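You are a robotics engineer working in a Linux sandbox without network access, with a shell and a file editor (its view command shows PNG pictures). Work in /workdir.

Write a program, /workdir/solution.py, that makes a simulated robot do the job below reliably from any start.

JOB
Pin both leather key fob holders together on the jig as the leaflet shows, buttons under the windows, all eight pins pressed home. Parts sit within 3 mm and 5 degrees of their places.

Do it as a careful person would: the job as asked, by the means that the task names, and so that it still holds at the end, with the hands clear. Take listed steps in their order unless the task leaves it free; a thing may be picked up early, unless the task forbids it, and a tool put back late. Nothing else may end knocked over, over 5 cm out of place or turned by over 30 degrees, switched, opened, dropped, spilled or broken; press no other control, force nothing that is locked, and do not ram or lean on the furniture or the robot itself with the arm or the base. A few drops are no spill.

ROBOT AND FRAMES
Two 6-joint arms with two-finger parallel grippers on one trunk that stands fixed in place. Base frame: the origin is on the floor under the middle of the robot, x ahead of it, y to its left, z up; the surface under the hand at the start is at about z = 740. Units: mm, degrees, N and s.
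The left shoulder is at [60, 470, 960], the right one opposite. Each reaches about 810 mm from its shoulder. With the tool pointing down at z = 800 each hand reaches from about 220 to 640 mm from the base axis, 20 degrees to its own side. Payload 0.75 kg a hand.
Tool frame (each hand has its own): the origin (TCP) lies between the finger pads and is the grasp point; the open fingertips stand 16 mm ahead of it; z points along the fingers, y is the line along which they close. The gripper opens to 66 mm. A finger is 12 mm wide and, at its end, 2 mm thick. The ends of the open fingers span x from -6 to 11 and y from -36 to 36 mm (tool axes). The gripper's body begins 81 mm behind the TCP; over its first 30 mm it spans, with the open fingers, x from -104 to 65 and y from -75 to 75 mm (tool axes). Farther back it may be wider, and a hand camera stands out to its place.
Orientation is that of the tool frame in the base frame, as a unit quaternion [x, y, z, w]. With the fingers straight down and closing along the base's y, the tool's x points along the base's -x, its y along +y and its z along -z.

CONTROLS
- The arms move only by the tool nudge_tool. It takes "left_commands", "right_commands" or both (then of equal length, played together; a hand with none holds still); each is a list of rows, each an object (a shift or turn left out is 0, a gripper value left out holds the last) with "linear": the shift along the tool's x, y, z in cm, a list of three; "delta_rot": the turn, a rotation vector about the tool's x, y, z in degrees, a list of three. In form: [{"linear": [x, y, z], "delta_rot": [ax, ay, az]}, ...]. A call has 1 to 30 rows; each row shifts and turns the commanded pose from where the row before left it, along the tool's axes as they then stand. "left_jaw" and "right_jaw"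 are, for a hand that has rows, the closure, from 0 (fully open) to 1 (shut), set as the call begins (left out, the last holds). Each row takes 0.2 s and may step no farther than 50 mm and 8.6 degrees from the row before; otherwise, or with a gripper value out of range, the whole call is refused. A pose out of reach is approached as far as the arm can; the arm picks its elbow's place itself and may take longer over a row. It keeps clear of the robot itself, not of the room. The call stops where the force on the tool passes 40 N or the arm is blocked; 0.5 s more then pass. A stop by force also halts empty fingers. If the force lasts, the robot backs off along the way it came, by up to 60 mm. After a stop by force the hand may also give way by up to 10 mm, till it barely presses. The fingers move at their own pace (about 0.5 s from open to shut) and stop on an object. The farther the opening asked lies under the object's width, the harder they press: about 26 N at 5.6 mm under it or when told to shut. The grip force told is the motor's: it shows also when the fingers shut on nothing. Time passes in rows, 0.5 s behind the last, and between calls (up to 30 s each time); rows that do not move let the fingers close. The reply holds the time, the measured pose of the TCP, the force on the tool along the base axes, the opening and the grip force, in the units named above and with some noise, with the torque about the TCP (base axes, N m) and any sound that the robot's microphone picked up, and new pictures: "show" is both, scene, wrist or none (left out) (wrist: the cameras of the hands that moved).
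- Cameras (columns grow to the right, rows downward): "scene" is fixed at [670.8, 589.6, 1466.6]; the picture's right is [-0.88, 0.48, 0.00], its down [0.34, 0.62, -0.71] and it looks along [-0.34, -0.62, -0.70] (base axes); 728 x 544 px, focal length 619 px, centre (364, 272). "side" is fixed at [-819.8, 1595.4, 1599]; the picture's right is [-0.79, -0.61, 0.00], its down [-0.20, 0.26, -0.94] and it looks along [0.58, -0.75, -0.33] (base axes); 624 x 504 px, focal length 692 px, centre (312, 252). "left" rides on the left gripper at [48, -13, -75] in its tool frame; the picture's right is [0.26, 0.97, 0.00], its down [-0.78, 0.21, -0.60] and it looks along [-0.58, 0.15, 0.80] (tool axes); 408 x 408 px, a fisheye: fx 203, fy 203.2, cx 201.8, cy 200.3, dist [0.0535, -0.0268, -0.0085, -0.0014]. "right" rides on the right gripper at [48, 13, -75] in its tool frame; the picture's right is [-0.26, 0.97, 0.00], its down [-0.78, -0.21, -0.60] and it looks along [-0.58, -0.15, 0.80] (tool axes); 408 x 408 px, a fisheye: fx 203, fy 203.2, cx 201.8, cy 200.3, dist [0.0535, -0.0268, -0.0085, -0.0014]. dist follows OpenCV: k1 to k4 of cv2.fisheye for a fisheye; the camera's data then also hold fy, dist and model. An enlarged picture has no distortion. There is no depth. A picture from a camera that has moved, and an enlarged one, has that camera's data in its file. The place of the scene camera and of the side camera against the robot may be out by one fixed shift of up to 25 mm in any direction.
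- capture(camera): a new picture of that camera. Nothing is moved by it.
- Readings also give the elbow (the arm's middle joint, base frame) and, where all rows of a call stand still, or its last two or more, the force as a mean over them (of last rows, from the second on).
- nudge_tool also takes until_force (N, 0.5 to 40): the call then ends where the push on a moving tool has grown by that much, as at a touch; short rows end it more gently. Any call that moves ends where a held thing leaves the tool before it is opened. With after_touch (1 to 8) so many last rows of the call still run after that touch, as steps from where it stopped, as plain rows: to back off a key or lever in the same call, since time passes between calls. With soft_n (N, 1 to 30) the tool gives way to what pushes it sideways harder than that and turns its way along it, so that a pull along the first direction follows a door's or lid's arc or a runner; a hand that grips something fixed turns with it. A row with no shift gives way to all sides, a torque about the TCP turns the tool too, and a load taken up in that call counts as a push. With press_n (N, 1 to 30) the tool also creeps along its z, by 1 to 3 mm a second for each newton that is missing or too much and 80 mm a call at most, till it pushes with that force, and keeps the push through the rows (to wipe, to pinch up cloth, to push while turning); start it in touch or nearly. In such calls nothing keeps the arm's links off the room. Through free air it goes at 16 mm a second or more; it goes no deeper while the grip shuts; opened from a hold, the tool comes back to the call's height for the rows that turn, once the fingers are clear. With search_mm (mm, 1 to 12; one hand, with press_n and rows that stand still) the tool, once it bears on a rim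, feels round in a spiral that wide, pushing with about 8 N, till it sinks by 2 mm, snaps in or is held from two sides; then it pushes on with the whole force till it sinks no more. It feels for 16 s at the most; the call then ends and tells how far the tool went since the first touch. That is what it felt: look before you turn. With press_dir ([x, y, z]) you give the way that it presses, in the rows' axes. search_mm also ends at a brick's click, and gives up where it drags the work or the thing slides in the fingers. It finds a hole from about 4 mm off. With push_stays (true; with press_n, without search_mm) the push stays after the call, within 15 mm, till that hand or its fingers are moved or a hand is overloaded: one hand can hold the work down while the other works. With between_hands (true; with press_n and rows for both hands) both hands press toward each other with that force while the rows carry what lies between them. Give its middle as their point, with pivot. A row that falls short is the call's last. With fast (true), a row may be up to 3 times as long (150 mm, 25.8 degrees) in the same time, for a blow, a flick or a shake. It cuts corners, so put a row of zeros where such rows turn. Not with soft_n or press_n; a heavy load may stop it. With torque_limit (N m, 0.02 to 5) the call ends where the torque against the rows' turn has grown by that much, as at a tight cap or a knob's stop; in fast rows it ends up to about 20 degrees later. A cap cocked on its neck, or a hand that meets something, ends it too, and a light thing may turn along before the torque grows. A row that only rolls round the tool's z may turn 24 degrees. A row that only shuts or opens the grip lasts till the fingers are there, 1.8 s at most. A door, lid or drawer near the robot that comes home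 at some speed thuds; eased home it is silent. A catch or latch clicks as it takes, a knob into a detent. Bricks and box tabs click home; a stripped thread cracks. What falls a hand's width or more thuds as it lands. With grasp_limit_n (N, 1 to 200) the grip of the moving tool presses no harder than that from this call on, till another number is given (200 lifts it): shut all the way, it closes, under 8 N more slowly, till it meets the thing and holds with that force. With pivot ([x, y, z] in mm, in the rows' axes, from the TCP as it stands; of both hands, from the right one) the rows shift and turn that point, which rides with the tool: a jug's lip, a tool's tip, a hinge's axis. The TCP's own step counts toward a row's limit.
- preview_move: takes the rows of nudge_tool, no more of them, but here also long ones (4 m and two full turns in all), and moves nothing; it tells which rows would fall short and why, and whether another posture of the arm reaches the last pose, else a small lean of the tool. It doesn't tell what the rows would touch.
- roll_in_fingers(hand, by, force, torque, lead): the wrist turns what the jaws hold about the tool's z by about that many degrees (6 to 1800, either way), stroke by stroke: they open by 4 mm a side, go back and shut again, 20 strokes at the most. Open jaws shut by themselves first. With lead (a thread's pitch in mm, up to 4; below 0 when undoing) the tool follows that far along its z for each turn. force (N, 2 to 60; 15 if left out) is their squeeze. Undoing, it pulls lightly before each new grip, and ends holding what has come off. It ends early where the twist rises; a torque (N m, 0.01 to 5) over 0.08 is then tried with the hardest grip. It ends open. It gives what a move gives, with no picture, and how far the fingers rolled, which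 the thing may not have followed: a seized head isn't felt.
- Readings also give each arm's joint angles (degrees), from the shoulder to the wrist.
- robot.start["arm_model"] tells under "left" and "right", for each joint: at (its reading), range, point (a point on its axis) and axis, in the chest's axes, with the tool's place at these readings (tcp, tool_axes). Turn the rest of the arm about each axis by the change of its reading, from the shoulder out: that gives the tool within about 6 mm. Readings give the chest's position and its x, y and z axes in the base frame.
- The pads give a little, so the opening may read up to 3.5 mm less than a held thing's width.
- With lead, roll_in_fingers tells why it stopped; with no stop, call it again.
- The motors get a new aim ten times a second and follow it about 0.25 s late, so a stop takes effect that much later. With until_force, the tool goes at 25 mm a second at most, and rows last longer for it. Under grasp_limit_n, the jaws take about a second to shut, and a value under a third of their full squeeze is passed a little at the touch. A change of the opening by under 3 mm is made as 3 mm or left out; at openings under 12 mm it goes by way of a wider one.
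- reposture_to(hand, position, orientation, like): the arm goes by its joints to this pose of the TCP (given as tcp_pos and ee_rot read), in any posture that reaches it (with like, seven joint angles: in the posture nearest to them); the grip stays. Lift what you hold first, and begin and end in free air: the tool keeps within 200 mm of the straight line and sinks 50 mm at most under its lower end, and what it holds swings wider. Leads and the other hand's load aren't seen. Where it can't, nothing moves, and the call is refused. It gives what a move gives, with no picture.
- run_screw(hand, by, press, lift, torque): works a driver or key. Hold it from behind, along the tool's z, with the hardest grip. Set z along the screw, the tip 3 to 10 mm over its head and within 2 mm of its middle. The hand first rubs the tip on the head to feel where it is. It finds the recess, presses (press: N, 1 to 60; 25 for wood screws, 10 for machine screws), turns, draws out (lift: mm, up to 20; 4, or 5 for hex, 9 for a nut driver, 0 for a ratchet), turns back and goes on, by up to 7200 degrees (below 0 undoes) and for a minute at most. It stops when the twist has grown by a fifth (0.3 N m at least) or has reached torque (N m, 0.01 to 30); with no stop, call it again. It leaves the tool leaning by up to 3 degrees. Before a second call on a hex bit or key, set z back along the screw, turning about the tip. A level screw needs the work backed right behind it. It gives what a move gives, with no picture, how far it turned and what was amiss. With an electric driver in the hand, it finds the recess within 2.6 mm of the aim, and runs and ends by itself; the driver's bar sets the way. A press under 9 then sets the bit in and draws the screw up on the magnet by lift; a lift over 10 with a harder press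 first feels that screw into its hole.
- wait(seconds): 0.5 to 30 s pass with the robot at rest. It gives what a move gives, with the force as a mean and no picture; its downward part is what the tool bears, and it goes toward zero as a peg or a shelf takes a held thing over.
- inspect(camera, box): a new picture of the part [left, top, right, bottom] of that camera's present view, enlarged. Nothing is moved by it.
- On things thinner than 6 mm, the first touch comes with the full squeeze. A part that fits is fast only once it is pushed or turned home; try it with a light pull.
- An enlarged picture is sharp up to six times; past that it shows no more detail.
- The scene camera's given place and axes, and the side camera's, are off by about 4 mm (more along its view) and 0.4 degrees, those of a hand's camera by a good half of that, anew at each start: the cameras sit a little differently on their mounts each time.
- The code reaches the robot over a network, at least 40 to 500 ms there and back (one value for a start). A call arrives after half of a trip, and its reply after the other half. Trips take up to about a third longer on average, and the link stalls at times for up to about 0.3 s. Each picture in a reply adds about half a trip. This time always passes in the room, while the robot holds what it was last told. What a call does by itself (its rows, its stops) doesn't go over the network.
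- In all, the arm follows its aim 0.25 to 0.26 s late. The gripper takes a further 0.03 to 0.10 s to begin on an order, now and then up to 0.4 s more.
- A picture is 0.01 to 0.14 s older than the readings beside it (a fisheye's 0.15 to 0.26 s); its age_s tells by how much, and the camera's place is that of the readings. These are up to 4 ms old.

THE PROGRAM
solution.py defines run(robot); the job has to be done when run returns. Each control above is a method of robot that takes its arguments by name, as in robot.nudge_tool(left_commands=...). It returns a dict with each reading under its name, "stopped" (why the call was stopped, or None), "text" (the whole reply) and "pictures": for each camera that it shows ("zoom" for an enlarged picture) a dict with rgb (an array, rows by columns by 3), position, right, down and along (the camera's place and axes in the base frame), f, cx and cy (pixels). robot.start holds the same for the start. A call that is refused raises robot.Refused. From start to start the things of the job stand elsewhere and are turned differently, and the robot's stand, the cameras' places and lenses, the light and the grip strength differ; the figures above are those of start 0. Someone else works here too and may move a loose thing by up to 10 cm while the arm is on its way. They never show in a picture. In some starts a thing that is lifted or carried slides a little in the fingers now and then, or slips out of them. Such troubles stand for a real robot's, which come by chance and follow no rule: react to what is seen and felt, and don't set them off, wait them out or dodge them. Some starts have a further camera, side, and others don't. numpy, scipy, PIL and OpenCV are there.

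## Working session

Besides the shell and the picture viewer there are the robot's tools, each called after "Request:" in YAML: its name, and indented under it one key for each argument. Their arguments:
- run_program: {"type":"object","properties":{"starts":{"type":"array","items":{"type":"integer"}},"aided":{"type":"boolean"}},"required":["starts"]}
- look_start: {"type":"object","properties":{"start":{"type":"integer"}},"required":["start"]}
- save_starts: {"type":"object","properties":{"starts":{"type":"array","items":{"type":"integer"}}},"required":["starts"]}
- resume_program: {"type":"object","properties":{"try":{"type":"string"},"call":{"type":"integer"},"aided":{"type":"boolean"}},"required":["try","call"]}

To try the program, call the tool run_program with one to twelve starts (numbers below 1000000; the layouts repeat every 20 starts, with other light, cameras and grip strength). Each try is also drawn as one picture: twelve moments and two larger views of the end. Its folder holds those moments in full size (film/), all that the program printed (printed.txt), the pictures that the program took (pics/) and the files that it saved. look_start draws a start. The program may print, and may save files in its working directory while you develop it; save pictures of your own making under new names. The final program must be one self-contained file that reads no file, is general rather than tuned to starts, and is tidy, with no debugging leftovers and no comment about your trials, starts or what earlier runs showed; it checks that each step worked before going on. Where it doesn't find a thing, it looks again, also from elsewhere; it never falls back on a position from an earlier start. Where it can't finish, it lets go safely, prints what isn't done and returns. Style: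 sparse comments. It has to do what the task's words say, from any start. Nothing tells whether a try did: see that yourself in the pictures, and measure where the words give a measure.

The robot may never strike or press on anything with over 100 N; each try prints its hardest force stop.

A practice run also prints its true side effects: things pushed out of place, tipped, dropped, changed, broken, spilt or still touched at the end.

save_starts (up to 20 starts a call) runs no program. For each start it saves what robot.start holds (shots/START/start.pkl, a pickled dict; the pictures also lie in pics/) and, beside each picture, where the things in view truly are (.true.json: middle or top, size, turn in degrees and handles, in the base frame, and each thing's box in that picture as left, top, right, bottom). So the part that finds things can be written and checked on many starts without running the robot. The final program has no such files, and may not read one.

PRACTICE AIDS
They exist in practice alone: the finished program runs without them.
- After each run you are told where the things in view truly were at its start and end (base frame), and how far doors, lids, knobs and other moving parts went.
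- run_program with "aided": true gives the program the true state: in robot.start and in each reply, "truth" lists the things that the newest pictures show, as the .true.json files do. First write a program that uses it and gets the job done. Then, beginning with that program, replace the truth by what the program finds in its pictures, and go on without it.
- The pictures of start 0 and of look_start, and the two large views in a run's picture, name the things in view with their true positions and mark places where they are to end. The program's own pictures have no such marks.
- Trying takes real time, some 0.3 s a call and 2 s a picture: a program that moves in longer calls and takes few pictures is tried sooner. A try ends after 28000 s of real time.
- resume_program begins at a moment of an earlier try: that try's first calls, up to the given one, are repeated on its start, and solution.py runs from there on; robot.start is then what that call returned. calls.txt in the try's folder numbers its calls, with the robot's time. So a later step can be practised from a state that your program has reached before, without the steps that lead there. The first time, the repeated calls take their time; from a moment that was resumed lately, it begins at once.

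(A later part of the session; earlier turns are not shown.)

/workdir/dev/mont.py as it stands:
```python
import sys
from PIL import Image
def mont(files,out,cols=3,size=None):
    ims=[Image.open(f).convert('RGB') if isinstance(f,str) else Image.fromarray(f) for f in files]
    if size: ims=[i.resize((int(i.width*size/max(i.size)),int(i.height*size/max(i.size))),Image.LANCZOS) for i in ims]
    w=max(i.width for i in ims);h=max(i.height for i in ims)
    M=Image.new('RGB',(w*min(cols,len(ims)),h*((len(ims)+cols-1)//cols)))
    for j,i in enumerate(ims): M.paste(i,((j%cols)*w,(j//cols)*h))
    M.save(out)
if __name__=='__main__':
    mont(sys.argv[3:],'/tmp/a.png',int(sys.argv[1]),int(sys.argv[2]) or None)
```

```bash
cd /workdir; grep -nE "PICK|PUT|INSERT|PRESS|TROUBLE|RESULT|DRAG|DONE|cpu|PUSHED|!!" runs/034_start0/dbg.txt | cut -c1-190 | sed -n 1,140p
```

```text
35:[51] PICK left tan plain shell at [ 35. 155. 765.] rot [0. 0. 0.] head 0 tilt 30 camz 0.5 yz 0.0 open 66.0 cost 2.79 last True
46:[73] PUT tan plain shell last head 0 tilt 30 camz 0.5 yz -0.0
76:[170] RESULT tan plain shell [ 0.52  0.34 -0.11  0.82  0.31  0.04] 0.84/485 o028_result.jpg
77:[170] PICK right green plain shell at [  35. -155.  765.] rot [0. 0. 0.] head 0 tilt 25 camz 0.4 yz 0.0 open 66.0 cost 2.0 last True
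87:[191] PUT green plain shell last head 2 tilt 26 camz 0.4 yz -0.0
106:[231] RESULT green plain shell [-0.48 -0.5  -0.85 -0.36  0.06 -0.52] 0.95/557 o034_result.jpg
107:[231] PICK right black remote at [ 86.9 -37.8 760.8] rot [ 0.6 -0.3 94.3] head 94 tilt 41 camz 0.6 yz -0.0 open 49.0 cost 9.11 last True
121:[294] PUT black remote last head 0 tilt 40 camz 0.6 yz -0.0
153:[408] RESULT black remote [-0.   -0.26 -0.39 -0.14 -0.09  0.29] 1.00/356 o041_result.jpg
154:[408] PICK right blue remote at [-106.8 -175.2  760.9] rot [  0.1   0.3 -68.9] head -69 tilt 25 camz 0.4 yz 0.0 open 49.0 cost 0.01 last True
164:[428] PUT blue remote last head -2 tilt 25 camz 0.4 yz 0.0
192:[491] RESULT blue remote [ 0.64 -0.22 -0.29 -1.29 -0.46  0.32] 0.99/354 o048_result.jpg
193:[491] PICK left brown welt at [ 35. 243. 759.] rot [0. 0. 0.] head 0 tilt 25 camz 0.4 yz 0.0 open 66.0 cost 2.67 last True
203:[519] PUT brown welt last head -1 tilt 25 camz 0.4 yz 0.0
217:[547] RESULT brown welt [ 0.65  0.42 -0.42  0.3  -0.2   0.12] 0.85/440 o053_result.jpg
218:[547] PICK right brown welt at [  35. -243.  759.] rot [0. 0. 0.] head 0 tilt 20 camz 0.3 yz 0.0 open 66.0 cost 2.23 last True
229:[573] PUT brown welt last head 0 tilt 20 camz 0.3 yz -0.0
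278:[724] RESULT brown welt [ 0.29 -0.65 -0.12  0.06 -0.21 -0.09] 0.78/404 o063_result.jpg
279:[724] PICK left tan window shell at [ 35. 331. 759.] rot [0. 0. 0.] head 0 tilt 25 camz 0.4 yz 0.0 open 55.5 cost 1.2 last True
289:[753] PUT tan window shell last head -2 tilt 24 camz 0.4 yz 0.0
349:[972] RESULT tan window shell [ 0.07  0.09 -0.06  0.2  -0.42  0.14] 0.89/448 o074_result.jpg
350:[972] PICK right green window shell at [  35. -331.  759.] rot [0. 0. 0.] head 0 tilt 20 camz 0.3 yz 0.0 open 55.5 cost 0.98 last True
361:[993] PUT green window shell last head 1 tilt 20 camz 0.3 yz -0.0
413:[1136] RESULT green window shell [ 0.82  0.38  0.21 -0.03 -0.14  0.01] 0.90/443 o084_result.jpg
414:[1136] PICK right green window shell at [ -8.2 -55.6 792.9] rot [-0.  -0.1  0. ] head -0 tilt 25 camz 0.4 yz 0.0 open 55.5 cost 0.01 last True
425:[1154] TROUBLE the fingers missed the green window shell
426:[1156] PICK right green window shell at [ -8.3 -55.4 792.8] rot [ 0.  -0.2  0. ] head 0 tilt 25 camz 0.4 yz -0.0 open 55.5 cost 0.01 last True
436:[1171] PUT green window shell last head 0 tilt 25 camz 0.4 yz -0.0
456:[1203] RESULT green window shell [-0.09 -0.3   0.22 -0.18 -0.4  -0.1 ] 0.95/464 o092_result.jpg
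457:[1203] PICK right brass pin at [-115.4  -50.4  758.1] head -1 pitch 0.1 head -1 tilt 30 camz -0.5 yz -0.0 open 23.0 cost 1.31 last True
467:[1222] INSERT (1, 36.5, 21.5) [0. 0.] head 19 tilt 59 camz 0.9 yz -0.0
489:[1263]   PUSHED 2.19
492:[1268] RESULT pin [-0.38  0.42  6.35] lean 0.79 0.92/80 o097_pin.jpg
493:[1268] PICK left brass pin at [108.8 196.7 758.1] head -88 pitch -0.0 head -88 tilt 38 camz -0.6 yz -0.0 open 23.0 cost 5.23 last True
504:[1301] INSERT (-1, 36.5, 21.5) [0. 0.] head -30 tilt 52 camz 0.8 yz 0.0
523:[1400] TROUBLE the brass pin can't be made out in the fingers
524:[1402] INSERT (-1, 36.5, 21.5) [-0.  0.] head -42 tilt 46 camz 0.7 yz 0.0
527:[1406] TROUBLE the brass pin can't be made out in the fingers
528:[1408] INSERT (-1, 36.5, 21.5) [ 0.05 -0.7 ] head -42 tilt 46 camz 0.7 yz 0.0
531:[1412] TROUBLE the brass pin can't be made out in the fingers
532:[1414] INSERT (1, 36.5, -21.5) [0. 0.] head -22 tilt 46 camz 0.7 yz 0.0
550:[1470] TROUBLE the brass pin can't be made out in the fingers
551:[1472] PUT brass pin STOP [-45. 320. 758.] head -90 tilt 63 camz -0.9 yz -0.0
561:[1493] PICK left brass pin at [-46.1 319.1 758.1] head -90 pitch -0.3 head -90 tilt 30 camz -0.5 yz 0.0 open 23.0 cost 0.28 last True
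571:[1513] INSERT (1, 36.5, -21.5) [-0.  0.] head -22 tilt 61 camz 0.9 yz 0.0
593:[1549]   PUSHED 1.67
596:[1554] RESULT pin [-0.64 -0.11  5.75] lean 0.82 0.91/82 o115_pin.jpg
597:[1554] PICK right brass pin at [-183.3 -316.9  746.1] head 89 pitch -0.0 head 89 tilt 30 camz -0.5 yz -0.0 open 17.0 cost 6.53 last True
609:[1583] INSERT (-1, 36.5, -21.5) [0. 0.] head -1 tilt 61 camz 0.9 yz 0.0
659:[1717]   PUSHED 13.17
660:[1717] TROUBLE the pin was held up 1 mm into its hole
661:[1719] INSERT (-1, 36.5, -21.5) [-0.  0.] head -1 tilt 61 camz 0.9 yz 0.0
676:[1736]   PUSHED 13.24
677:[1736] TROUBLE the pin was held up 1 mm into its hole
678:[1738] INSERT (-1, 36.5, -21.5) [ 0.05 -0.7 ] head -1 tilt 61 camz 0.9 yz 0.0
705:[1796]   PUSHED 12.61
706:[1796] TROUBLE the pin was held up 1 mm into its hole
707:[1798] INSERT (1, -36.5, 21.5) [0. 0.] head 29 tilt 61 camz 0.9 yz 0.0
729:[1828]   PUSHED 0.88
732:[1833] RESULT pin [-0.81 -0.47  5.57] lean 1.37 0.93/77 o132_pin.jpg
733:[1833] PICK right brass pin at [-167.5   15.7  758.9] head 78 pitch 16.1 head 90 tilt 47 camz -0.7 yz 0.2 open 17.0 cost 7.71 last True
737:[1838] TROUBLE the brass pin is no longer where it was
741:[1844] PICK right brass pin at [ 132.1 -328.9  746. ] head 78 pitch -0.1 head -102 tilt 15 camz -0.3 yz 0.0 open 17.0 cost 23.37 last False
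751:[1862] PUT brass pin STOP [-135.  -40.  758.] head 148 tilt 14 camz -0.2 yz -0.0
760:[1879] PICK right brass pin at [-134.3  -41.2  758.1] head -31 pitch 2.3 head -31 tilt 32 camz -0.5 yz -0.0 open 23.0 cost 0.13 last True
770:[1896] INSERT (-1, -36.5, 21.5) [0. 0.] head 10 tilt 60 camz 0.9 yz -0.0
773:[1901] TROUBLE the brass pin can't be made out in the fingers
774:[1903] INSERT (-1, -36.5, 21.5) [-0.  0.] head 10 tilt 60 camz 0.9 yz -0.0
794:[1927]   PUSHED 0.31
797:[1932] RESULT pin [-0.54 -0.27  4.48] lean 0.62 0.69/60 o145_pin.jpg
798:[1932] PICK left brass pin at [-178.8  296.2  748. ] head -44 pitch 20.2 head 79 tilt 21 camz -0.1 yz -0.3 open 17.0 cost 23.91 last False
801:[1939] TROUBLE the brass pin has shifted
802:[1941] PICK left brass pin at [-180.   295.1  749. ] head -51 pitch 18.8 head -51 tilt 4 camz -0.1 yz 0.0 open 17.0 cost 21.46 last False
813:[1961] PUT brass pin STOP [-135.   80.  758.] head -90 tilt 14 camz 0.2 yz 0.0
822:[1979] PICK right brass pin at [-134.3   79.6  758.1] head 91 pitch -0.8 head 91 tilt 29 camz -0.5 yz -0.0 open 23.0 cost 0.17 last True
834:[2008] INSERT (1, -36.5, -21.5) [0. 0.] head 21 tilt 60 camz 0.9 yz -0.0
842:[2023] TROUBLE the brass pin can't be made out in the fingers
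843:[2025] INSERT (1, -36.5, -21.5) [-0.  0.] head 20 tilt 60 camz 0.9 yz -0.0
865:[2052]   PUSHED 1.78
868:[2057] RESULT pin [-0.81 -0.1   5.85] lean 0.94 0.91/78 o157_pin.jpg
869:[2057] DRAG ['brass pin at [-176.8   62.   746.1] head -73 pitch -0.1', 'brass pin at [ 62.5  48.4 758.1] head -52 pitch 0.1', 'brass pin at [-177.1   11.1  746. ] head 90 pitch -0.2']
878:[2085] DRAGGED [('brass pin at [-183.1   11.2  745.9] head 90 pitch -0.5', array([-28.,   0.,   0.]))] head 176 tilt 11 camz 0.2 yz -0.0
879:[2085] PICK right brass pin at [-183.1   11.2  745.9] head 90 pitch -0.5 head 90 tilt 29 camz -0.5 yz -0.0 open 17.0 cost 7.45 last True
889:[2111] INSERT (-1, -36.5, -21.5) [0. 0.] head 0 tilt 60 camz 0.9 yz -0.0
920:[2164]   PUSHED 0.88
923:[2169] RESULT pin [-0.61  0.28  6.4 ] lean 0.43 0.89/76 o165_pin.jpg
924:[2169] DRAG ['brass pin at [-176.8   62.   746.1] head -73 pitch -0.1', 'brass pin at [ 62.5  48.4 758.1] head -52 pitch 0.1']
935:[2205] DRAGGED [('brass pin at [-191.6   69.4  746. ] head -73 pitch -0.0', array([-24.,  14.,   0.]))] head -177 tilt 10 camz 0.2 yz 0.0
936:[2205] TROUBLE the brass pin is no longer where it was
940:[2212] PICK right brass pin at [-184.3   60.1  746.1] head -76 pitch -0.0 head 104 tilt 15 camz 0.3 yz 0.0 open 17.0 cost 18.95 last False
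951:[2243] PUT brass pin STOP [-135.  -40.  758.] head 149 tilt 15 camz 0.3 yz 0.0
961:[2260] PICK right brass pin at [-135.   -38.6  758.1] head -29 pitch -0.1 head -29 tilt 30 camz -0.5 yz -0.0 open 23.0 cost 0.13 last True
971:[2286] INSERT (-1, 36.5, 21.5) [0.44 0.54] head 80 tilt 59 camz 0.9 yz 0.0
974:[2291] TROUBLE the brass pin can't be made out in the fingers
975:[2293] INSERT (-1, 36.5, 21.5) [-0.69 -0.1 ] head 80 tilt 59 camz 0.9 yz 0.0
986:[2323] TROUBLE the brass pin can't be made out in the fingers
987:[2325] INSERT (-1, 36.5, 21.5) [ 0.57 -0.4 ] head 80 tilt 59 camz 0.9 yz 0.0
990:[2329] TROUBLE the brass pin can't be made out in the fingers
991:[2331] INSERT (-1, 36.5, -21.5) [0.44 0.54] head 70 tilt 59 camz 0.9 yz 0.0
994:[2335] TROUBLE the brass pin can't be made out in the fingers
995:[2337] PUT brass pin STOP [-135.   -0.  758.] head 0 tilt 31 camz -0.5 yz -0.0
1009:[2374] PICK right brass pin at [-134.1    0.7  758.1] head -0 pitch -0.1 head -0 tilt 30 camz -0.5 yz -0.0 open 23.0 cost 0.13 last True
1019:[2393] INSERT (-1, 36.5, -21.5) [-0.69 -0.1 ] head 60 tilt 59 camz 0.9 yz -0.0
1022:[2398] TROUBLE the brass pin can't be made out in the fingers
1023:[2400] INSERT (-1, 36.5, -21.5) [ 0.57 -0.4 ] head 60 tilt 59 camz 0.9 yz -0.0
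1026:[2404] TROUBLE the brass pin can't be made out in the fingers
1027:[2406] INSERT (-1, 36.5, 21.5) [-0.15  0.68] head 80 tilt 59 camz 0.9 yz -0.0
1034:[2418] TROUBLE the brass pin can't be made out in the fingers
1035:[2420] INSERT (-1, 36.5, 21.5) [-0.36 -0.6 ] head 80 tilt 59 camz 0.9 yz -0.0
1038:[2424] TROUBLE the brass pin can't be made out in the fingers
1039:[2426] PUT brass pin STOP [-135.   -0.  758.] head -0 tilt 31 camz -0.5 yz 0.0
1048:[2442] PICK right brass pin at [-135.3   -0.9  758.1] head -1 pitch 0.1 head -1 tilt 30 camz -0.5 yz -0.0 open 23.0 cost 0.13 last True
1058:[2458] INSERT (-1, 36.5, 21.5) [0.67 0.19] head 79 tilt 59 camz 0.9 yz -0.0
1067:[2483] TROUBLE the brass pin can't be made out in the fingers
1068:[2485] INSERT (-1, 36.5, -21.5) [-0.15  0.68] head 69 tilt 59 camz 0.9 yz -0.0
1087:[2536] TROUBLE the brass pin can't be made out in the fingers
1088:[2538] INSERT (-1, 36.5, -21.5) [-0.36 -0.6 ] head 69 tilt 59 camz 0.9 yz 0.0
1091:[2542] TROUBLE the brass pin can't be made out in the fingers
1092:[2544] INSERT (-1, 36.5, -21.5) [0.67 0.19] head 69 tilt 59 camz 0.9 yz 0.0
1095:[2548] TROUBLE the brass pin can't be made out in the fingers
1096:[2550] PUT brass pin STOP [-135.   -0.  758.] head 2 tilt 31 camz -0.5 yz 0.0
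1105:[2570] PICK right brass pin at [-134.2   -0.   758.1] head -0 pitch 0.6 head -0 tilt 31 camz -0.5 yz -0.0 open 23.0 cost 0.13 last True
1115:[2588] INSERT (-1, 36.5, 21.5) [-0.62  0.32] head 80 tilt 58 camz 0.9 yz -0.0
1125:[2611] TROUBLE the brass pin can't be made out in the fingers
1126:[2613] INSERT (-1, 36.5, 21.5) [ 0.24 -0.66] head 79 tilt 58 camz 0.8 yz -0.0
1129:[2617] TROUBLE the brass pin can't be made out in the fingers
1130:[2619] INSERT (-1, 36.5, 21.5) [0.27 0.64] head 79 tilt 58 camz 0.8 yz -0.0
1133:[2623] TROUBLE the brass pin can't be made out in the fingers
1134:[2625] INSERT (-1, 36.5, -21.5) [-0.62  0.32] head 69 tilt 58 camz 0.8 yz -0.0
1137:[2629] TROUBLE the brass pin can't be made out in the fingers
1138:[2631] PUT brass pin STOP [-135.   -0.  758.] head 2 tilt 32 camz -0.5 yz 0.0
1147:[2646] PICK right brass pin at [-134.9   -0.8  758.1] head -1 pitch -0.2 head -1 tilt 30 camz -0.5 yz -0.0 open 23.0 cost 0.13 last True
1157:[2671] INSERT (-1, 36.5, -21.5) [ 0.24 -0.66] head 59 tilt 59 camz 0.9 yz -0.0
1160:[2676] TROUBLE the brass pin can't be made out in the fingers
1161:[2678] INSERT (-1, 36.5, -21.5) [0.27 0.64] head 69 tilt 59 camz 0.9 yz -0.0
1164:[2682] TROUBLE the brass pin can't be made out in the fingers
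1165:[2684] INSERT (-1, 36.5, 21.5) [-0.64 -0.28] head 79 tilt 59 camz 0.9 yz -0.0
1174:[2705] TROUBLE the brass pin can't be made out in the fingers
1175:[2707] INSERT (-1, 36.5, 21.5) [ 0.66 -0.23] head 79 tilt 59 camz 0.9 yz 0.0
1178:[2711] TROUBLE the brass pin can't be made out in the fingers
```

```bash
cd /workdir; sed -n '289,349p;504,550p;609,706p' runs/034_start0/dbg.txt | cut -c1-190
```

```text
[753] PUT tan window shell last head -2 tilt 24 camz 0.4 yz 0.0
[756]     reg left [ 0.34  0.32  0.14  0.01 -0.01  0.07] 0.79/292 
[757]     hold [ 0.3  -0.04  0.12  0.31  0.11  0.08] 0.81/286 gap 40.5 o066_hold.jpg
[757]     sharp [ 0.33  0.2  -0.17 -0.03  0.04 -0.02] 0.83/251
[761]     sink () [ 1.64  0.28 14.02] -> [ 1.22  0.76 -1.43] 4 calls
[767]     sink () [-1.73  2.93  4.16] -> [ 0.39 -0.5   0.44] 5 calls
[776]     sink () [-0.1   2.93  5.04] -> [0.73 0.78 0.81] 8 calls
[783]     sink () [-1.1   2.16  5.82] -> [0.2  0.51 0.62] 6 calls
[792]     sink () [-1.28  1.9   4.63] -> [ 0.41 -0.11  1.32] 8 calls
[794]     reg left [0.19 0.45 0.15 0.06 0.01 0.05] 0.83/332 
[795]     hold [-0.01 -0.01 -0.06 -0.09  0.11 -0.02] 0.86/304 gap 40.5 o067_hold.jpg
[795]     sharp [ 0.1   0.16 -0.06 -0.02  0.05  0.01] 0.89/271
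[802]     sink () [-0.55  1.76  4.85] -> [0.48 0.31 0.38] 6 calls
[809]     sink () [-1.43  1.98  5.26] -> [0.46 0.4  0.64] 6 calls
[818]     sink () [-1.86  0.84  6.55] -> [0.53 0.52 0.92] 8 calls
[827]     sink () [-1.57  2.39  3.43] -> [-0.15  0.1   1.54] 8 calls
[832]     sink () [-0.15  0.1   1.54] -> [-0.18  0.32  0.42] 5 calls
[834]     reg left [ 0.34  0.31  0.24 -0.01 -0.01  0.08] 0.84/337 
[835]     hold [-0.01 -0.02  0.   -0.12 -0.01 -0.06] 0.88/310 gap 40.5 o068_hold.jpg
[835]     sharp [ 0.12  0.16 -0.05 -0.03  0.05  0.02] 0.86/260
[844]     sink () [-1.03  0.78  6.13] -> [ 0.53 -0.52  2.84] 8 calls
[849]     sink () [ 0.53 -0.52  2.84] -> [ 0.17 -0.31  0.51] 5 calls
[851]     reg left [ 0.12 -0.2   0.02 -0.   -0.06 -0.06] 0.83/340 
[852]     hold [-0.01  0.01 -0.02  0.04  0.01  0.01] 0.86/305 gap 40.5 o069_hold.jpg
[852]     sharp [ 0.08  0.11 -0.12 -0.03  0.05  0.02] 0.88/264
[852]    steered [0.39 8.4 ] [0.33 0.18 0.26]
[857]     sink (0,) [ 0.13 -0.14  7.8 ] -> [-0.58  0.03  1.54] 5 calls
[862]     sink () [-0.19  1.04  7.53] -> [-0.41  0.59 -0.8 ] 4 calls
[866]     sink () [-1.42  1.87  5.61] -> [-0.48  0.81 -0.  ] 3 calls
[874]     sink () [-2.24  3.11  3.12] -> [ 0.56 -0.39  0.6 ] 7 calls
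[880]     sink () [-1.59  1.95  3.73] -> [ 0.7  -0.3   0.46] 5 calls
[889]     sink () [-1.93  3.03  3.52] -> [-0.1   0.79  1.42] 8 calls
[891]     reg left [ 0.11  0.17  0.21  0.02 -0.01  0.03] 0.81/327 
[892]     hold [-0.    0.01 -0.    0.02  0.01 -0.03] 0.86/303 gap 40.5 o070_hold.jpg
[892]     sharp [ 0.17  0.12  0.01 -0.03  0.04 -0.01] 0.86/263
[899]     sink () [-0.74  1.46  3.36] -> [0.12 0.11 0.43] 6 calls
[901]     reg left [ 0.28  0.13  0.07 -0.01 -0.03  0.03] 0.81/333 
[902]     hold [-0.    0.   -0.    0.01 -0.   -0.  ] 0.87/308 gap 40.5 o071_hold.jpg
[902]     sharp [ 0.11  0.16 -0.11 -0.03  0.05  0.03] 0.86/263
[902]    steered [0.72 8.18] [0.15 0.14 0.21]
[907]     sink (0,) [0.29 0.49 7.58] -> [ 1.13 -0.19  5.67] 5 calls
[916]     sink () [-1.08  3.5   1.71] -> [ 0.49 -0.85  3.55] 8 calls
[924]     sink () [ 0.49 -0.85  3.55] -> [ 0.07 -1.12  1.55] 8 calls
[933]     sink () [-1.67  2.45  6.07] -> [ 0.52 -1.25  2.76] 8 calls
[936]     sink () [ 0.52 -1.25  2.76] -> [-0.59 -0.08 -0.89] 3 calls
[945]     sink () [-2.33  2.01  5.82] -> [ 0.28 -0.93  1.81] 8 calls
[947]     reg left [0.02 0.26 0.2  0.05 0.   0.03] 0.87/349 
[948]     hold [ 0.   -0.01  0.   -0.01 -0.   -0.  ] 0.84/299 gap 40.5 o072_hold.jpg
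[948]     sharp [ 0.12  0.13 -0.02 -0.03  0.05  0.  ] 0.90/271
[948]    steered [0.82 9.67] [0.19 0.35 0.36]
[953]     sink (0,) [ 0.4  -0.39  9.07] -> [ 0.43 -0.42  1.15] 5 calls
[959]     sink () [-1.48  1.33  4.87] -> [-0.27 -0.1  -0.47] 5 calls
[961]     reg left [ 0.18  0.19 -0.1   0.05 -0.02 -0.01] 0.83/336 
[962]     hold [-0.    0.01  0.   -0.06 -0.01 -0.04] 0.88/310 gap 40.5 o073_hold.jpg
[962]     sharp [ 0.1   0.1  -0.12 -0.04  0.05  0.03] 0.85/260
[962]    steered [0.32 7.1 ] [0.1  0.27 0.05]
[967]     sink (0,) [-0.02  0.28  6.5 ] -> [-0.01 -0.01  0.59] 5 calls
[968]     jaws 55.5 55.5 0.0
[971]     reg left [ 0.2  -0.01  0.3  -0.02  0.    0.02] 0.85/416 
[972]     sharp [0.07 0.21 0.04 0.01 0.02 0.02] 0.85/196
[972] RESULT tan window shell [ 0.07  0.09 -0.06  0.2  -0.42  0.14] 0.89/448 o074_result.jpg
[1301] INSERT (-1, 36.5, 21.5) [0. 0.] head -30 tilt 52 camz 0.8 yz 0.0
[1305]     reg left [-0.38 -0.07 -1.18  0.08  0.07 -0.06] 0.65/178 
[1306]     hold [-0.14  0.05 -1.35  0.93  1.28 -0.71] 0.60/59 gap 10.5 o100_hold.jpg
[1306]     sharp [0. 0. 0. 0. 0. 0.] 0.05/4
[1315]     sink () [2.   3.71 9.56] -> [ 2.91 -0.35  6.61] 8 calls
[1323]     sink () [ 2.91 -0.35  6.61] -> [2.07 0.05 6.55] 8 calls
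[1331]     sink () [2.07 0.05 6.55] -> [ 1.88 -0.18  6.31] 8 calls
[1340]     sink () [1.58 6.18 4.28] -> [5.84 4.21 0.98] 8 calls
[1349]     sink () [3.   7.38 1.67] -> [5.43 4.41 0.83] 8 calls
[1351]     reg left [-0.42 -0.03 -1.05  0.03  0.08 -0.07] 0.69/203 
[1352]     hold [ 0.76 -0.09  0.12  0.37  4.41  0.53] 0.67/61 gap 10.5 o101_hold.jpg
[1352]     sharp [0. 0. 0. 0. 0. 0.] 0.00/0
[1361]     sink () [1.64 5.61 2.9 ] -> [4.53 2.21 1.91] 8 calls
[1370]     sink () [3.31 3.82 1.87] -> [4.15 1.63 1.84] 8 calls
[1379]     sink () [1.85 3.93 1.91] -> [2.13 0.82 1.96] 8 calls
[1388]     sink () [0.43 2.09 2.43] -> [-0.46 -3.08  4.32] 8 calls
[1397]     sink () [-4.42 -1.09  4.41] -> [-3.78 -2.66  0.75] 8 calls
[1399]     reg left [ 0.18  0.18 -0.9   0.01  0.04 -0.01] 0.70/213 
[1400]     HOLDFAIL [0. 0. 0. 0. 0. 0.] 0.49/32 gap 10.5 o102_hold.jpg
[1400] TROUBLE the brass pin can't be made out in the fingers
[1402] INSERT (-1, 36.5, 21.5) [-0.  0.] head -42 tilt 46 camz 0.7 yz 0.0
[1405]     reg left [ 0.17  0.35 -0.4   0.01  0.06  0.02] 0.68/218 
[1406]     HOLDFAIL [0. 0. 0. 0. 0. 0.] 0.35/23 gap 10.5 o103_hold.jpg
[1406] TROUBLE the brass pin can't be made out in the fingers
[1408] INSERT (-1, 36.5, 21.5) [ 0.05 -0.7 ] head -42 tilt 46 camz 0.7 yz 0.0
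[1411]     reg left [ 0.12  0.07 -0.13 -0.01 -0.   -0.01] 0.68/222 
[1412]     HOLDFAIL [0. 0. 0. 0. 0. 0.] 0.38/27 gap 10.5 o104_hold.jpg
[1412] TROUBLE the brass pin can't be made out in the fingers
[1414] INSERT (1, 36.5, -21.5) [0. 0.] head -22 tilt 46 camz 0.7 yz 0.0
[1417]     reg left [-0.07  0.33 -0.27  0.07  0.04  0.  ] 0.63/211 
[1418]     hold [ 0.7   0.32  1.2  -0.8  17.32 -0.28] 0.60/41 gap 10.5 o105_hold.jpg
[1418]     sharp [ 0.01  0.73 -0.27  0.08  0.04  0.08] 0.77/46
[1427]     sink () [-4.2  -2.61 13.67] -> [-0.92 -1.21 -0.22] 8 calls
[1434]     sink () [-2.78  1.14  6.39] -> [ 0.14 -1.5   0.51] 6 calls
[1435]     sink () [-2.89  2.35 -0.56] -> [-2.89  2.35 -0.56] 0 calls
[1442]     sink () [-0.48  0.99  2.23] -> [-0.19 -0.15 -0.42] 6 calls
[1444]     reg left [ 0.14  0.25  0.07 -0.   -0.02  0.09] 0.55/220 
[1445]     hold [ 0.18  0.04 -0.13 -0.94  1.54 -0.07] 0.56/39 gap 10.5 o106_hold.jpg
[1445]     sharp [ 0.8   0.47  0.32 -0.03 -0.05  0.1 ] 0.54/82
[1454]     sink () [-0.79  0.93 12.69] -> [ 0.01 -1.23  2.75] 8 calls
[1456]     sink () [ 0.01 -1.23  2.75] -> [-0.91 -0.13 -0.13] 2 calls
[1465]     sink () [-1.87  2.8   2.41] -> [ 0.54 -0.2   0.58] 8 calls
[1466]     sink () [-1.69  2.11  0.08] -> [-1.69  2.11  0.08] 0 calls
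[1467]     sink () [-0.49  1.77  0.65] -> [-0.49  1.77  0.65] 0 calls
[1469]     reg left [-0.26 -0.02  0.31  0.01  0.01  0.  ] 0.55/230 
[1470]     HOLDFAIL [0. 0. 0. 0. 0. 0.] 0.54/37 gap 10.5 o107_hold.jpg
[1470] TROUBLE the brass pin can't be made out in the fingers
[1583] INSERT (-1, 36.5, -21.5) [0. 0.] head -1 tilt 61 camz 0.9 yz 0.0
[1587]     reg right [-0.41  1.24 -0.46  0.12  0.09  0.22] 0.77/157 
[1588]     hold [ 0.65 -0.03 -0.85 -0.01  0.27 -0.11] 0.74/84 gap 10.5 o118_hold.jpg
[1588]     sharp [0. 0. 0. 0. 0. 0.] 0.38/36
[1591]     sink () [-1.05  2.41 13.15] -> [-0.85  0.77  0.25] 3 calls
[1597]     sink () [-0.46  1.36 12.68] -> [-0.59  0.43 -0.25] 5 calls
[1606]     sink () [-0.85 -0.37 13.49] -> [1.42 2.24 3.08] 8 calls
[1610]     sink () [-0.33  0.03 13.79] -> [-0.26  0.19  0.23] 3 calls
[1612]     reg right [-0.34  1.28  0.01  0.13  0.03  0.18] 0.80/177 
[1613]     hold [ 0.24  0.07 -0.6   0.04  0.34 -0.11] 0.73/85 gap 10.5 o119_hold.jpg
[1613]     sharp [0. 0. 0. 0. 0. 0.] 0.40/27
[1622]     sink () [-0.47  1.65 13.64] -> [-0.04  0.32  0.48] 8 calls
[1624]     reg right [-0.37  0.47 -0.25  0.04  0.05  0.05] 0.76/173 
[1625]     hold [ 0.11  0.02 -0.24  0.07  0.3   0.02] 0.71/84 gap 10.5 o120_hold.jpg
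[1625]     sharp [0. 0. 0. 0. 0. 0.] 0.40/25
[1630]     sink () [-0.44  1.55 12.23] -> [-0.31  0.44 -0.47] 4 calls
[1637]     sink () [ 0.98  0.27 14.17] -> [-0.79 -0.01 -0.35] 6 calls
[1640]     sink () [-2.29 -2.04 10.29] -> [-0.71 -0.45  0.2 ] 2 calls
[1644]     sink () [ 1.08  0.58 14.15] -> [ 0.73 -0.86 -0.36] 3 calls
[1650]     sink () [ 0.45 -0.46 11.83] -> [0.61 0.03 0.36] 5 calls
[1652]     reg right [-0.27  0.88  0.03  0.05  0.01  0.14] 0.75/166 
[1653]     hold [ 0.06  0.05 -0.28  0.04 -1.44 -0.13] 0.68/79 gap 10.5 o121_hold.jpg
[1653]     sharp [0. 0. 0. 0. 0. 0.] 0.39/25
[1658]     sink () [ 1.6   1.88 15.97] -> [-0.23 -0.6  -0.17] 4 calls
[1661]     sink () [-0.67 -0.98 11.18] -> [-0.53 -1.13  0.64] 2 calls
[1666]     sink () [ 1.14  1.54 14.78] -> [-0.01 -0.64 -1.  ] 4 calls
[1671]     sink () [ 0.13  0.87 13.52] -> [-0.63  0.65 -0.24] 4 calls
[1675]     sink () [-1.27 -0.82 12.95] -> [-0.54  0.07 -0.84] 3 calls
[1677]     reg right [-0.27  0.46 -0.13  0.05  0.03  0.05] 0.77/175 
[1678]     hold [ 0.01 -0.03  0.1   0.07  0.    0.01] 0.68/79 gap 10.5 o122_hold.jpg
[1678]     sharp [0. 0. 0. 0. 0. 0.] 0.43/27
[1683]     sink () [ 0.66  1.84 14.35] -> [0.   0.44 0.21] 4 calls
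[1687]     sink () [-0.28  0.08 13.54] -> [-0.7  -1.81  0.22] 3 calls
[1692]     sink () [-0.27  1.19 14.3 ] -> [-0.55  0.42  0.1 ] 4 calls
[1696]     sink () [-0.47  0.19 12.88] -> [0.14 0.76 0.7 ] 3 calls
[1701]     sink () [ 0.84  2.29 14.85] -> [0.53 0.81 0.5 ] 4 calls
[1703]     reg right [-0.3   0.78 -0.14  0.1   0.04  0.09] 0.77/170 
[1704]     hold [-0.01  0.01 -0.01  0.14  0.05  0.09] 0.69/82 gap 10.5 o123_hold.jpg
[1704]     sharp [0.09 0.27 0.2  0.04 0.01 0.05] 0.55/41
[1708]     sink () [-1.02 -0.48 12.61] -> [-0.29 -0.21  0.36] 3 calls
[1710]     reg right [-0.33  0.13 -0.22 -0.02  0.04  0.02] 0.75/170 
[1711]     hold [-0.    0.01 -0.04  0.01 -0.05 -0.17] 0.68/78 gap 10.5 o124_hold.jpg
[1711]     sharp [ 0.2  -0.04  0.23  0.   -0.01  0.  ] 0.52/35
[1711]    steered [ 0.5  16.46] [-0.28  0.58  0.41]
[1712]       push 0.0 [-0.15  0.49 14.48] dF [-1. -1.  0.]
[1713]       push 0.0 [ 0.09  0.65 14.28] dF [-0. -0.  2.]
[1714]       push 1.5 [ 1.08  1.5  14.08] dF [2. 3. 1.]
[1715]       push 3.23 [ 1.18  1.01 13.83] dF [3. 3. 2.]
[1716]       push 5.21 [ 1.16  0.55 13.17] dF [2. 3. 5.]
[1717]       push 0 [ 1.76  1.06 13.62] dF [-0. -0.  2.]
[1717]   PUSHED 13.17
[1717] TROUBLE the pin was held up 1 mm into its hole
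[1719] INSERT (-1, 36.5, -21.5) [-0.  0.] head -1 tilt 61 camz 0.9 yz 0.0
[1722]     reg right [-0.08 -0.18 -0.34 -0.07  0.02  0.  ] 0.77/155 
[1723]     hold [-0.07 -0.02  0.13  0.07  0.16 -0.05] 0.72/79 gap 10.5 o125_hold.jpg
[1723]     sharp [0. 0. 0. 0. 0. 0.] 0.36/34
[1727]     sink () [ 0.92  0.62 14.85] -> [ 0.2  -0.03 -0.32] 4 calls
[1729]     reg right [-0.04  0.04  0.17  0.01 -0.02 -0.02] 0.73/162 
[1730]     hold [ 0.05 -0.02 -0.01  0.09 -0.15 -0.03] 0.68/78 gap 10.5 o126_hold.jpg
[1730]     sharp [ 0.16 -0.03  0.22 -0.   -0.02 -0.  ] 0.48/34
[1730]    steered [ 0.45 16.23] [-0.36  0.73  0.39]
[1731]       push 0.0 [ 0.98  0.94 14.25] dF [-0. -0.  0.]
[1732]       push 0.0 [ 1.86  2.14 14.03] dF [ 2.  3. -0.]
[1733]       push 1.5 [ 1.93  1.64 13.77] dF [3. 4. 1.]
[1734]       push 3.23 [ 2.14  1.55 13.58] dF [3. 3. 2.]
[1735]       push 5.21 [ 2.1   1.01 13.24] dF [3. 3. 4.]
[1736]       push 0 [ 1.92  0.21 13.17] dF [1. 1. 1.]
[1736]   PUSHED 13.24
[1736] TROUBLE the pin was held up 1 mm into its hole
[1738] INSERT (-1, 36.5, -21.5) [ 0.05 -0.7 ] head -1 tilt 61 camz 0.9 yz 0.0
[1741]     reg right [-0.2   0.05 -0.33  0.02  0.05  0.  ] 0.77/152 
[1742]     hold [-0.1   0.01  0.05  0.06  0.1  -0.09] 0.74/80 gap 10.5 o127_hold.jpg
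[1742]     sharp [0. 0. 0. 0. 0. 0.] 0.34/33
[1746]     sink () [ 0.72  2.77 15.25] -> [-0.77  0.55 -0.73] 4 calls
[1749]     sink () [-1.48 -0.55 12.11] -> [-1.38 -0.91 -1.38] 2 calls
[1753]     sink () [-0.    0.51 13.49] -> [-0.34 -0.58  0.65] 3 calls
[1758]     sink () [ 1.18  1.23 14.59] -> [0.11 0.69 0.31] 4 calls
[1763]     sink () [-0.11  0.68 13.97] -> [-0.74 -0.13 -0.92] 4 calls
[1765]     reg right [-0.29  0.08 -0.07 -0.    0.02 -0.  ] 0.76/172 
[1766]     hold [ 0.11  0.01 -0.04  0.04 -0.1  -0.06] 0.72/83 gap 10.5 o128_hold.jpg
[1766]     sharp [0. 0. 0. 0. 0. 0.] 0.44/26
[1770]     sink () [-0.17 -0.28 12.33] -> [-0.28 -1.54 -1.09] 3 calls
[1776]     sink () [ 0.4   1.42 14.32] -> [ 0.03 -0.65  0.53] 5 calls
[1780]     sink () [-1.18 -0.14 14.15] -> [-0.82  0.38 -0.17] 3 calls
[1786]     sink () [ 0.13  1.08 14.57] -> [-0.1   0.35  0.49] 5 calls
[1788]     reg right [ 0.08  0.03 -0.03  0.   -0.01  0.02] 0.78/170 
[1789]     hold [ 0.02 -0.01 -0.06  0.1   0.15 -0.02] 0.72/83 gap 10.5 o129_hold.jpg
[1789]     sharp [ 0.01  0.05  0.17 -0.01 -0.05  0.  ] 0.51/36
[1789]    steered [ 0.47 16.59] [0.29 0.01 0.2 ]
[1790]       push 0.0 [ 0.16  0.15 15.1 ] dF [ 0. -0.  1.]
[1791]       push 0.0 [ 0.54  0.59 14.05] dF [0. 1. 1.]
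[1792]       push 0.0 [ 0.76  0.47 13.76] dF [0. 0. 3.]
[1793]       push 1.5 [ 1.44  0.16 13.59] dF [1. 1. 3.]
[1794]       push 3.23 [ 2.18  0.27 13.37] dF [1. 1. 4.]
[1795]       push 5.21 [ 1.83 -1.2  12.61] dF [2. 1. 6.]
[1796]       push 0 [ 1.62 -0.52 12.64] dF [-1. -2.  3.]
[1796]   PUSHED 12.61
[1796] TROUBLE the pin was held up 1 mm into its hole
```

```bash
cd /workdir/runs/034_start0; python ../../dev/mont.py 3 500 o100_hold.jpg o101_hold.jpg o102_hold.jpg o104_hold.jpg o107_hold.jpg o119_hold.jpg; sed -n 493,504p dbg.txt | cut -c1-160
```

```text
[1268] PICK left brass pin at [108.8 196.7 758.1] head -88 pitch -0.0 head -88 tilt 38 camz -0.6 yz -0.0 open 23.0 cost 5.23 last True
[1273]     reg left [-1.04  1.45 -1.86  0.39  0.04  0.22] 0.82/137 
[1274]     refit [ 0.97 -0.7   0.2  -0.17 -0.05 -0.46] 0.76/108 o098_refit.jpg
[1276]     sink () [-6.33  0.26 11.12] -> [-1.44 -1.28  0.54] 2 calls
[1281]     sink () [-1.29 -0.63  7.88] -> [-0.68 -0.14 -0.09] 4 calls
[1283]     reg left [ 0.32 -0.04  0.04  0.    0.04  0.17] 0.82/122 
[1284]     refit [ 0.29 -0.68  0.01 -0.04  0.04 -0.06] 0.70/94 o099_refit.jpg
[1284]    steered [ 0.99 12.94] [0.1  0.06 0.37]
[1289]     sink (0,) [-0.74  0.6  12.64] -> [0.38 0.19 0.77] 5 calls
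[1299]     home_in [0.38 0.19 1.07] -> [ 1.05 -0.7   1.06] 10 calls False
[1300]     jaws 0 10.5 25.9
[1301] INSERT (-1, 36.5, 21.5) [0. 0.] head -30 tilt 52 camz 0.8 yz 0.0
```

View /tmp/a.png

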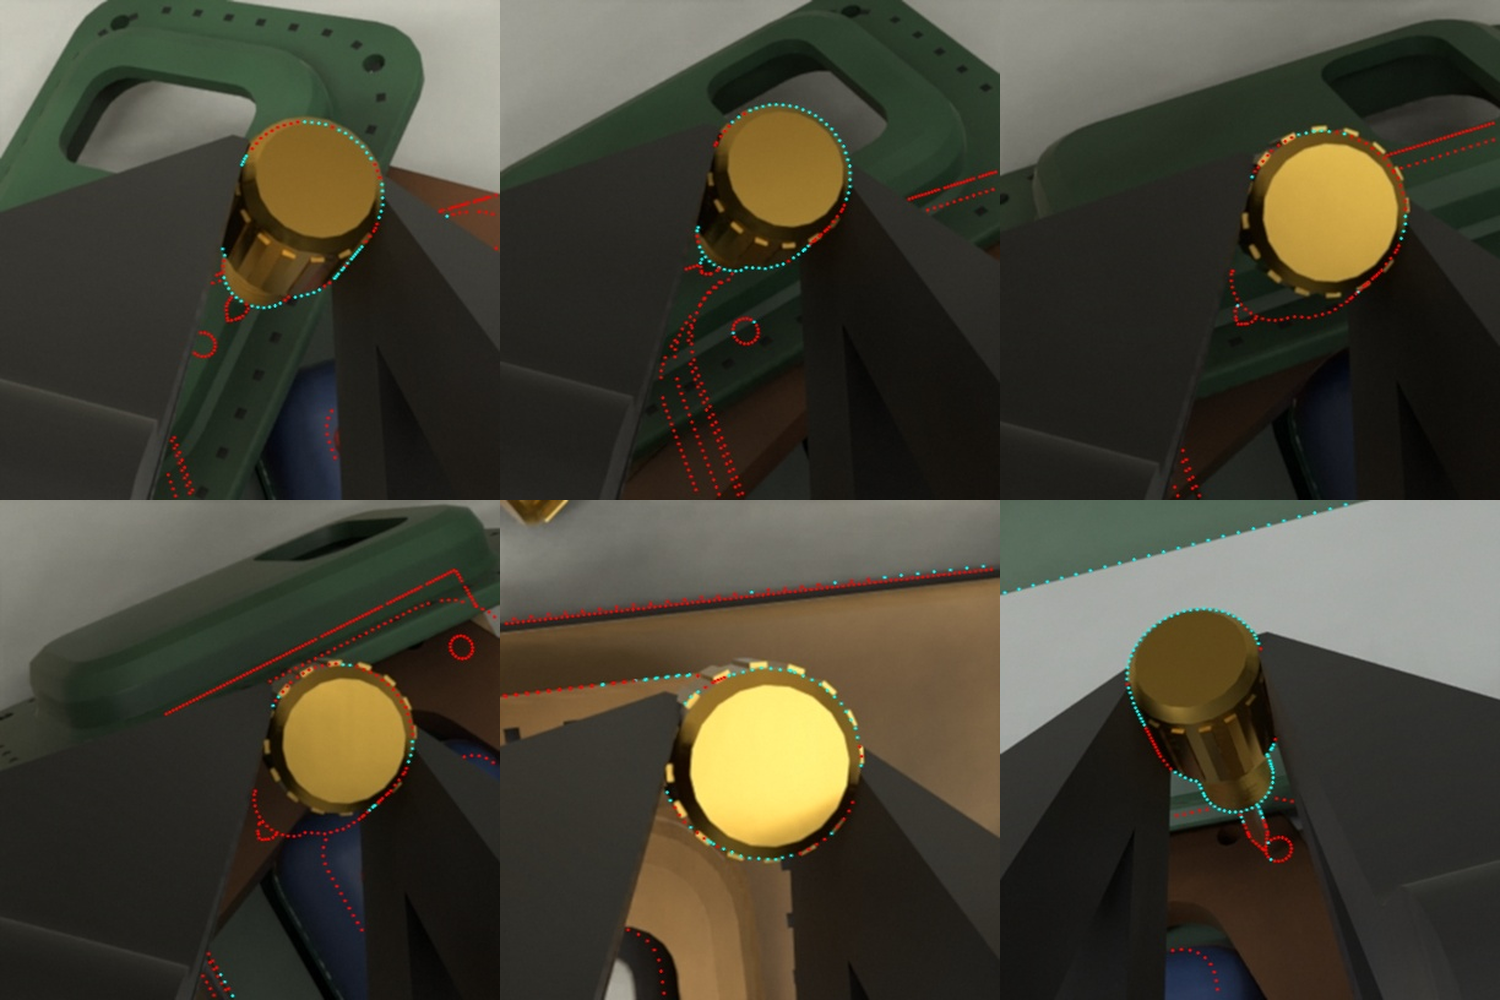

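```bash
cd /workdir/runs/034_start0; ls | grep -v "^o\|^ck" ; ls pics | head -5; ls pics | wc -l; sed -n '1262,1310p' calls.txt | cut -c1-150; ls film
```

```text
calls.txt
dbg.txt
film
film.png
pics
printed.txt
solution.py
000_left.json
000_left.png
000_right.json
000_right.png
000_scene.json
1106
1262 1496.4 s nudge_tool
1263 1498.7 s nudge_tool
1264 1500.3 s nudge_tool
1265 1501.7 s nudge_tool
1266 1502.8 s wait
1267 1502.9 s capture
1268 1503.2 s inspect
1269 1510.7 s nudge_tool
1270 1514.5 s nudge_tool
1271 1520.5 s nudge_tool
1272 1521.6 s wait
1273 1521.7 s capture
1274 1522.0 s inspect
1275 1523.3 s nudge_tool
1276 1524.3 s nudge_tool
1277 1525.8 s nudge_tool
1278 1527.0 s nudge_tool
1279 1528.0 s nudge_tool
1280 1529.0 s nudge_tool
1281 1530.0 s nudge_tool
1282 1531.1 s wait
1283 1531.2 s capture
1284 1531.5 s inspect
1285 1533.2 s nudge_tool
1286 1534.7 s nudge_tool
1287 1536.1 s nudge_tool
1288 1537.5 s nudge_tool
1289 1538.9 s nudge_tool
1290 1540.3 s nudge_tool
1291 1541.7 s nudge_tool
1292 1543.2 s nudge_tool
1293 1544.6 s nudge_tool
1294 1546.0 s nudge_tool
1295 1547.4 s nudge_tool
1296 1548.8 s nudge_tool
1297 1550.2 s nudge_tool
1298 1551.7 s nudge_tool
1299 1553.1 s nudge_tool
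1300 1554.7 s nudge_tool
1301 1556.1 s nudge_tool
1302 1562.8 s nudge_tool
1303 1563.8 s nudge_tool
1304 1564.8 s wait
1305 1565.0 s capture
1306 1565.2 s inspect
1307 1566.9 s nudge_tool
1308 1568.1 s nudge_tool
1309 1569.4 s nudge_tool
1310 1570.4 s nudge_tool
00_0s.png
01_75s.png
02_199s.png
03_379s.png
04_714s.png
05_978s.png
06_1479s.png
07_2024s.png
08_2487s.png
09_2905s.png
10_3570s.png
11_4036s.png
```

```bash
cd /workdir/runs/034_start0; grep -cE "capture|inspect" calls.txt; grep -nE "capture|inspect" calls.txt | awk '{print NR, $0}' | awk '$2+0>=1240 && $2+0<=1310'; ls pics | grep png | sed -n '175,200p'
```

```text
549
176 1253:1253 1483.7 s capture
177 1254:1254 1484.0 s inspect
178 1267:1267 1502.9 s capture
179 1268:1268 1503.2 s inspect
180 1273:1273 1521.7 s capture
181 1274:1274 1522.0 s inspect
182 1283:1283 1531.2 s capture
183 1284:1284 1531.5 s inspect
184 1305:1305 1565.0 s capture
185 1306:1306 1565.2 s inspect
1947_zoom.png
1955_right.png
1956_zoom.png
1962_right.png
1963_zoom.png
1973_right.png
1974_zoom.png
1979_right.png
197_left.png
1980_zoom.png
1988_right.png
1989_zoom.png
198_zoom.png
2004_right.png
2005_zoom.png
2011_left.png
2012_zoom.png
2017_left.png
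2018_zoom.png
2029_left.png
2030_zoom.png
2038_left.png
2039_zoom.png
2048_left.png
2049_zoom.png
2059_right.png
```

```bash
cd /workdir/runs/034_start0; ls pics | grep png | sort -n | awk -F_ '$1>=1230 && $1<=1330' | tr '\n' ' '; ls pics | grep png | sort -n | sed -n '178,192p' | tr '\n' ' '
```

```text
1230_zoom.png 1237_right.png 1238_zoom.png 1243_right.png 1244_zoom.png 1259_right.png 1260_zoom.png 1266_right.png 1267_zoom.png 1271_right.png 1272_zoom.png 1278_right.png 1279_zoom.png 1290_right.png 1291_zoom.png 1318_right.png 1319_zoom.png 1290_right.png 1291_zoom.png 1318_right.png 1319_zoom.png 1332_right.png 1333_zoom.png 1338_left.png 1339_zoom.png 1348_left.png 1349_zoom.png 1371_left.png 1372_zoom.png 1417_left.png 1418_zoom.png 1466_left.png 
```

```bash
cd /workdir/runs/034_start0/pics; python ../../../dev/mont.py 3 520 1318_right.png 1332_right.png 1338_left.png 1348_left.png 1371_left.png 1417_left.png
```

```text
(no output)
```

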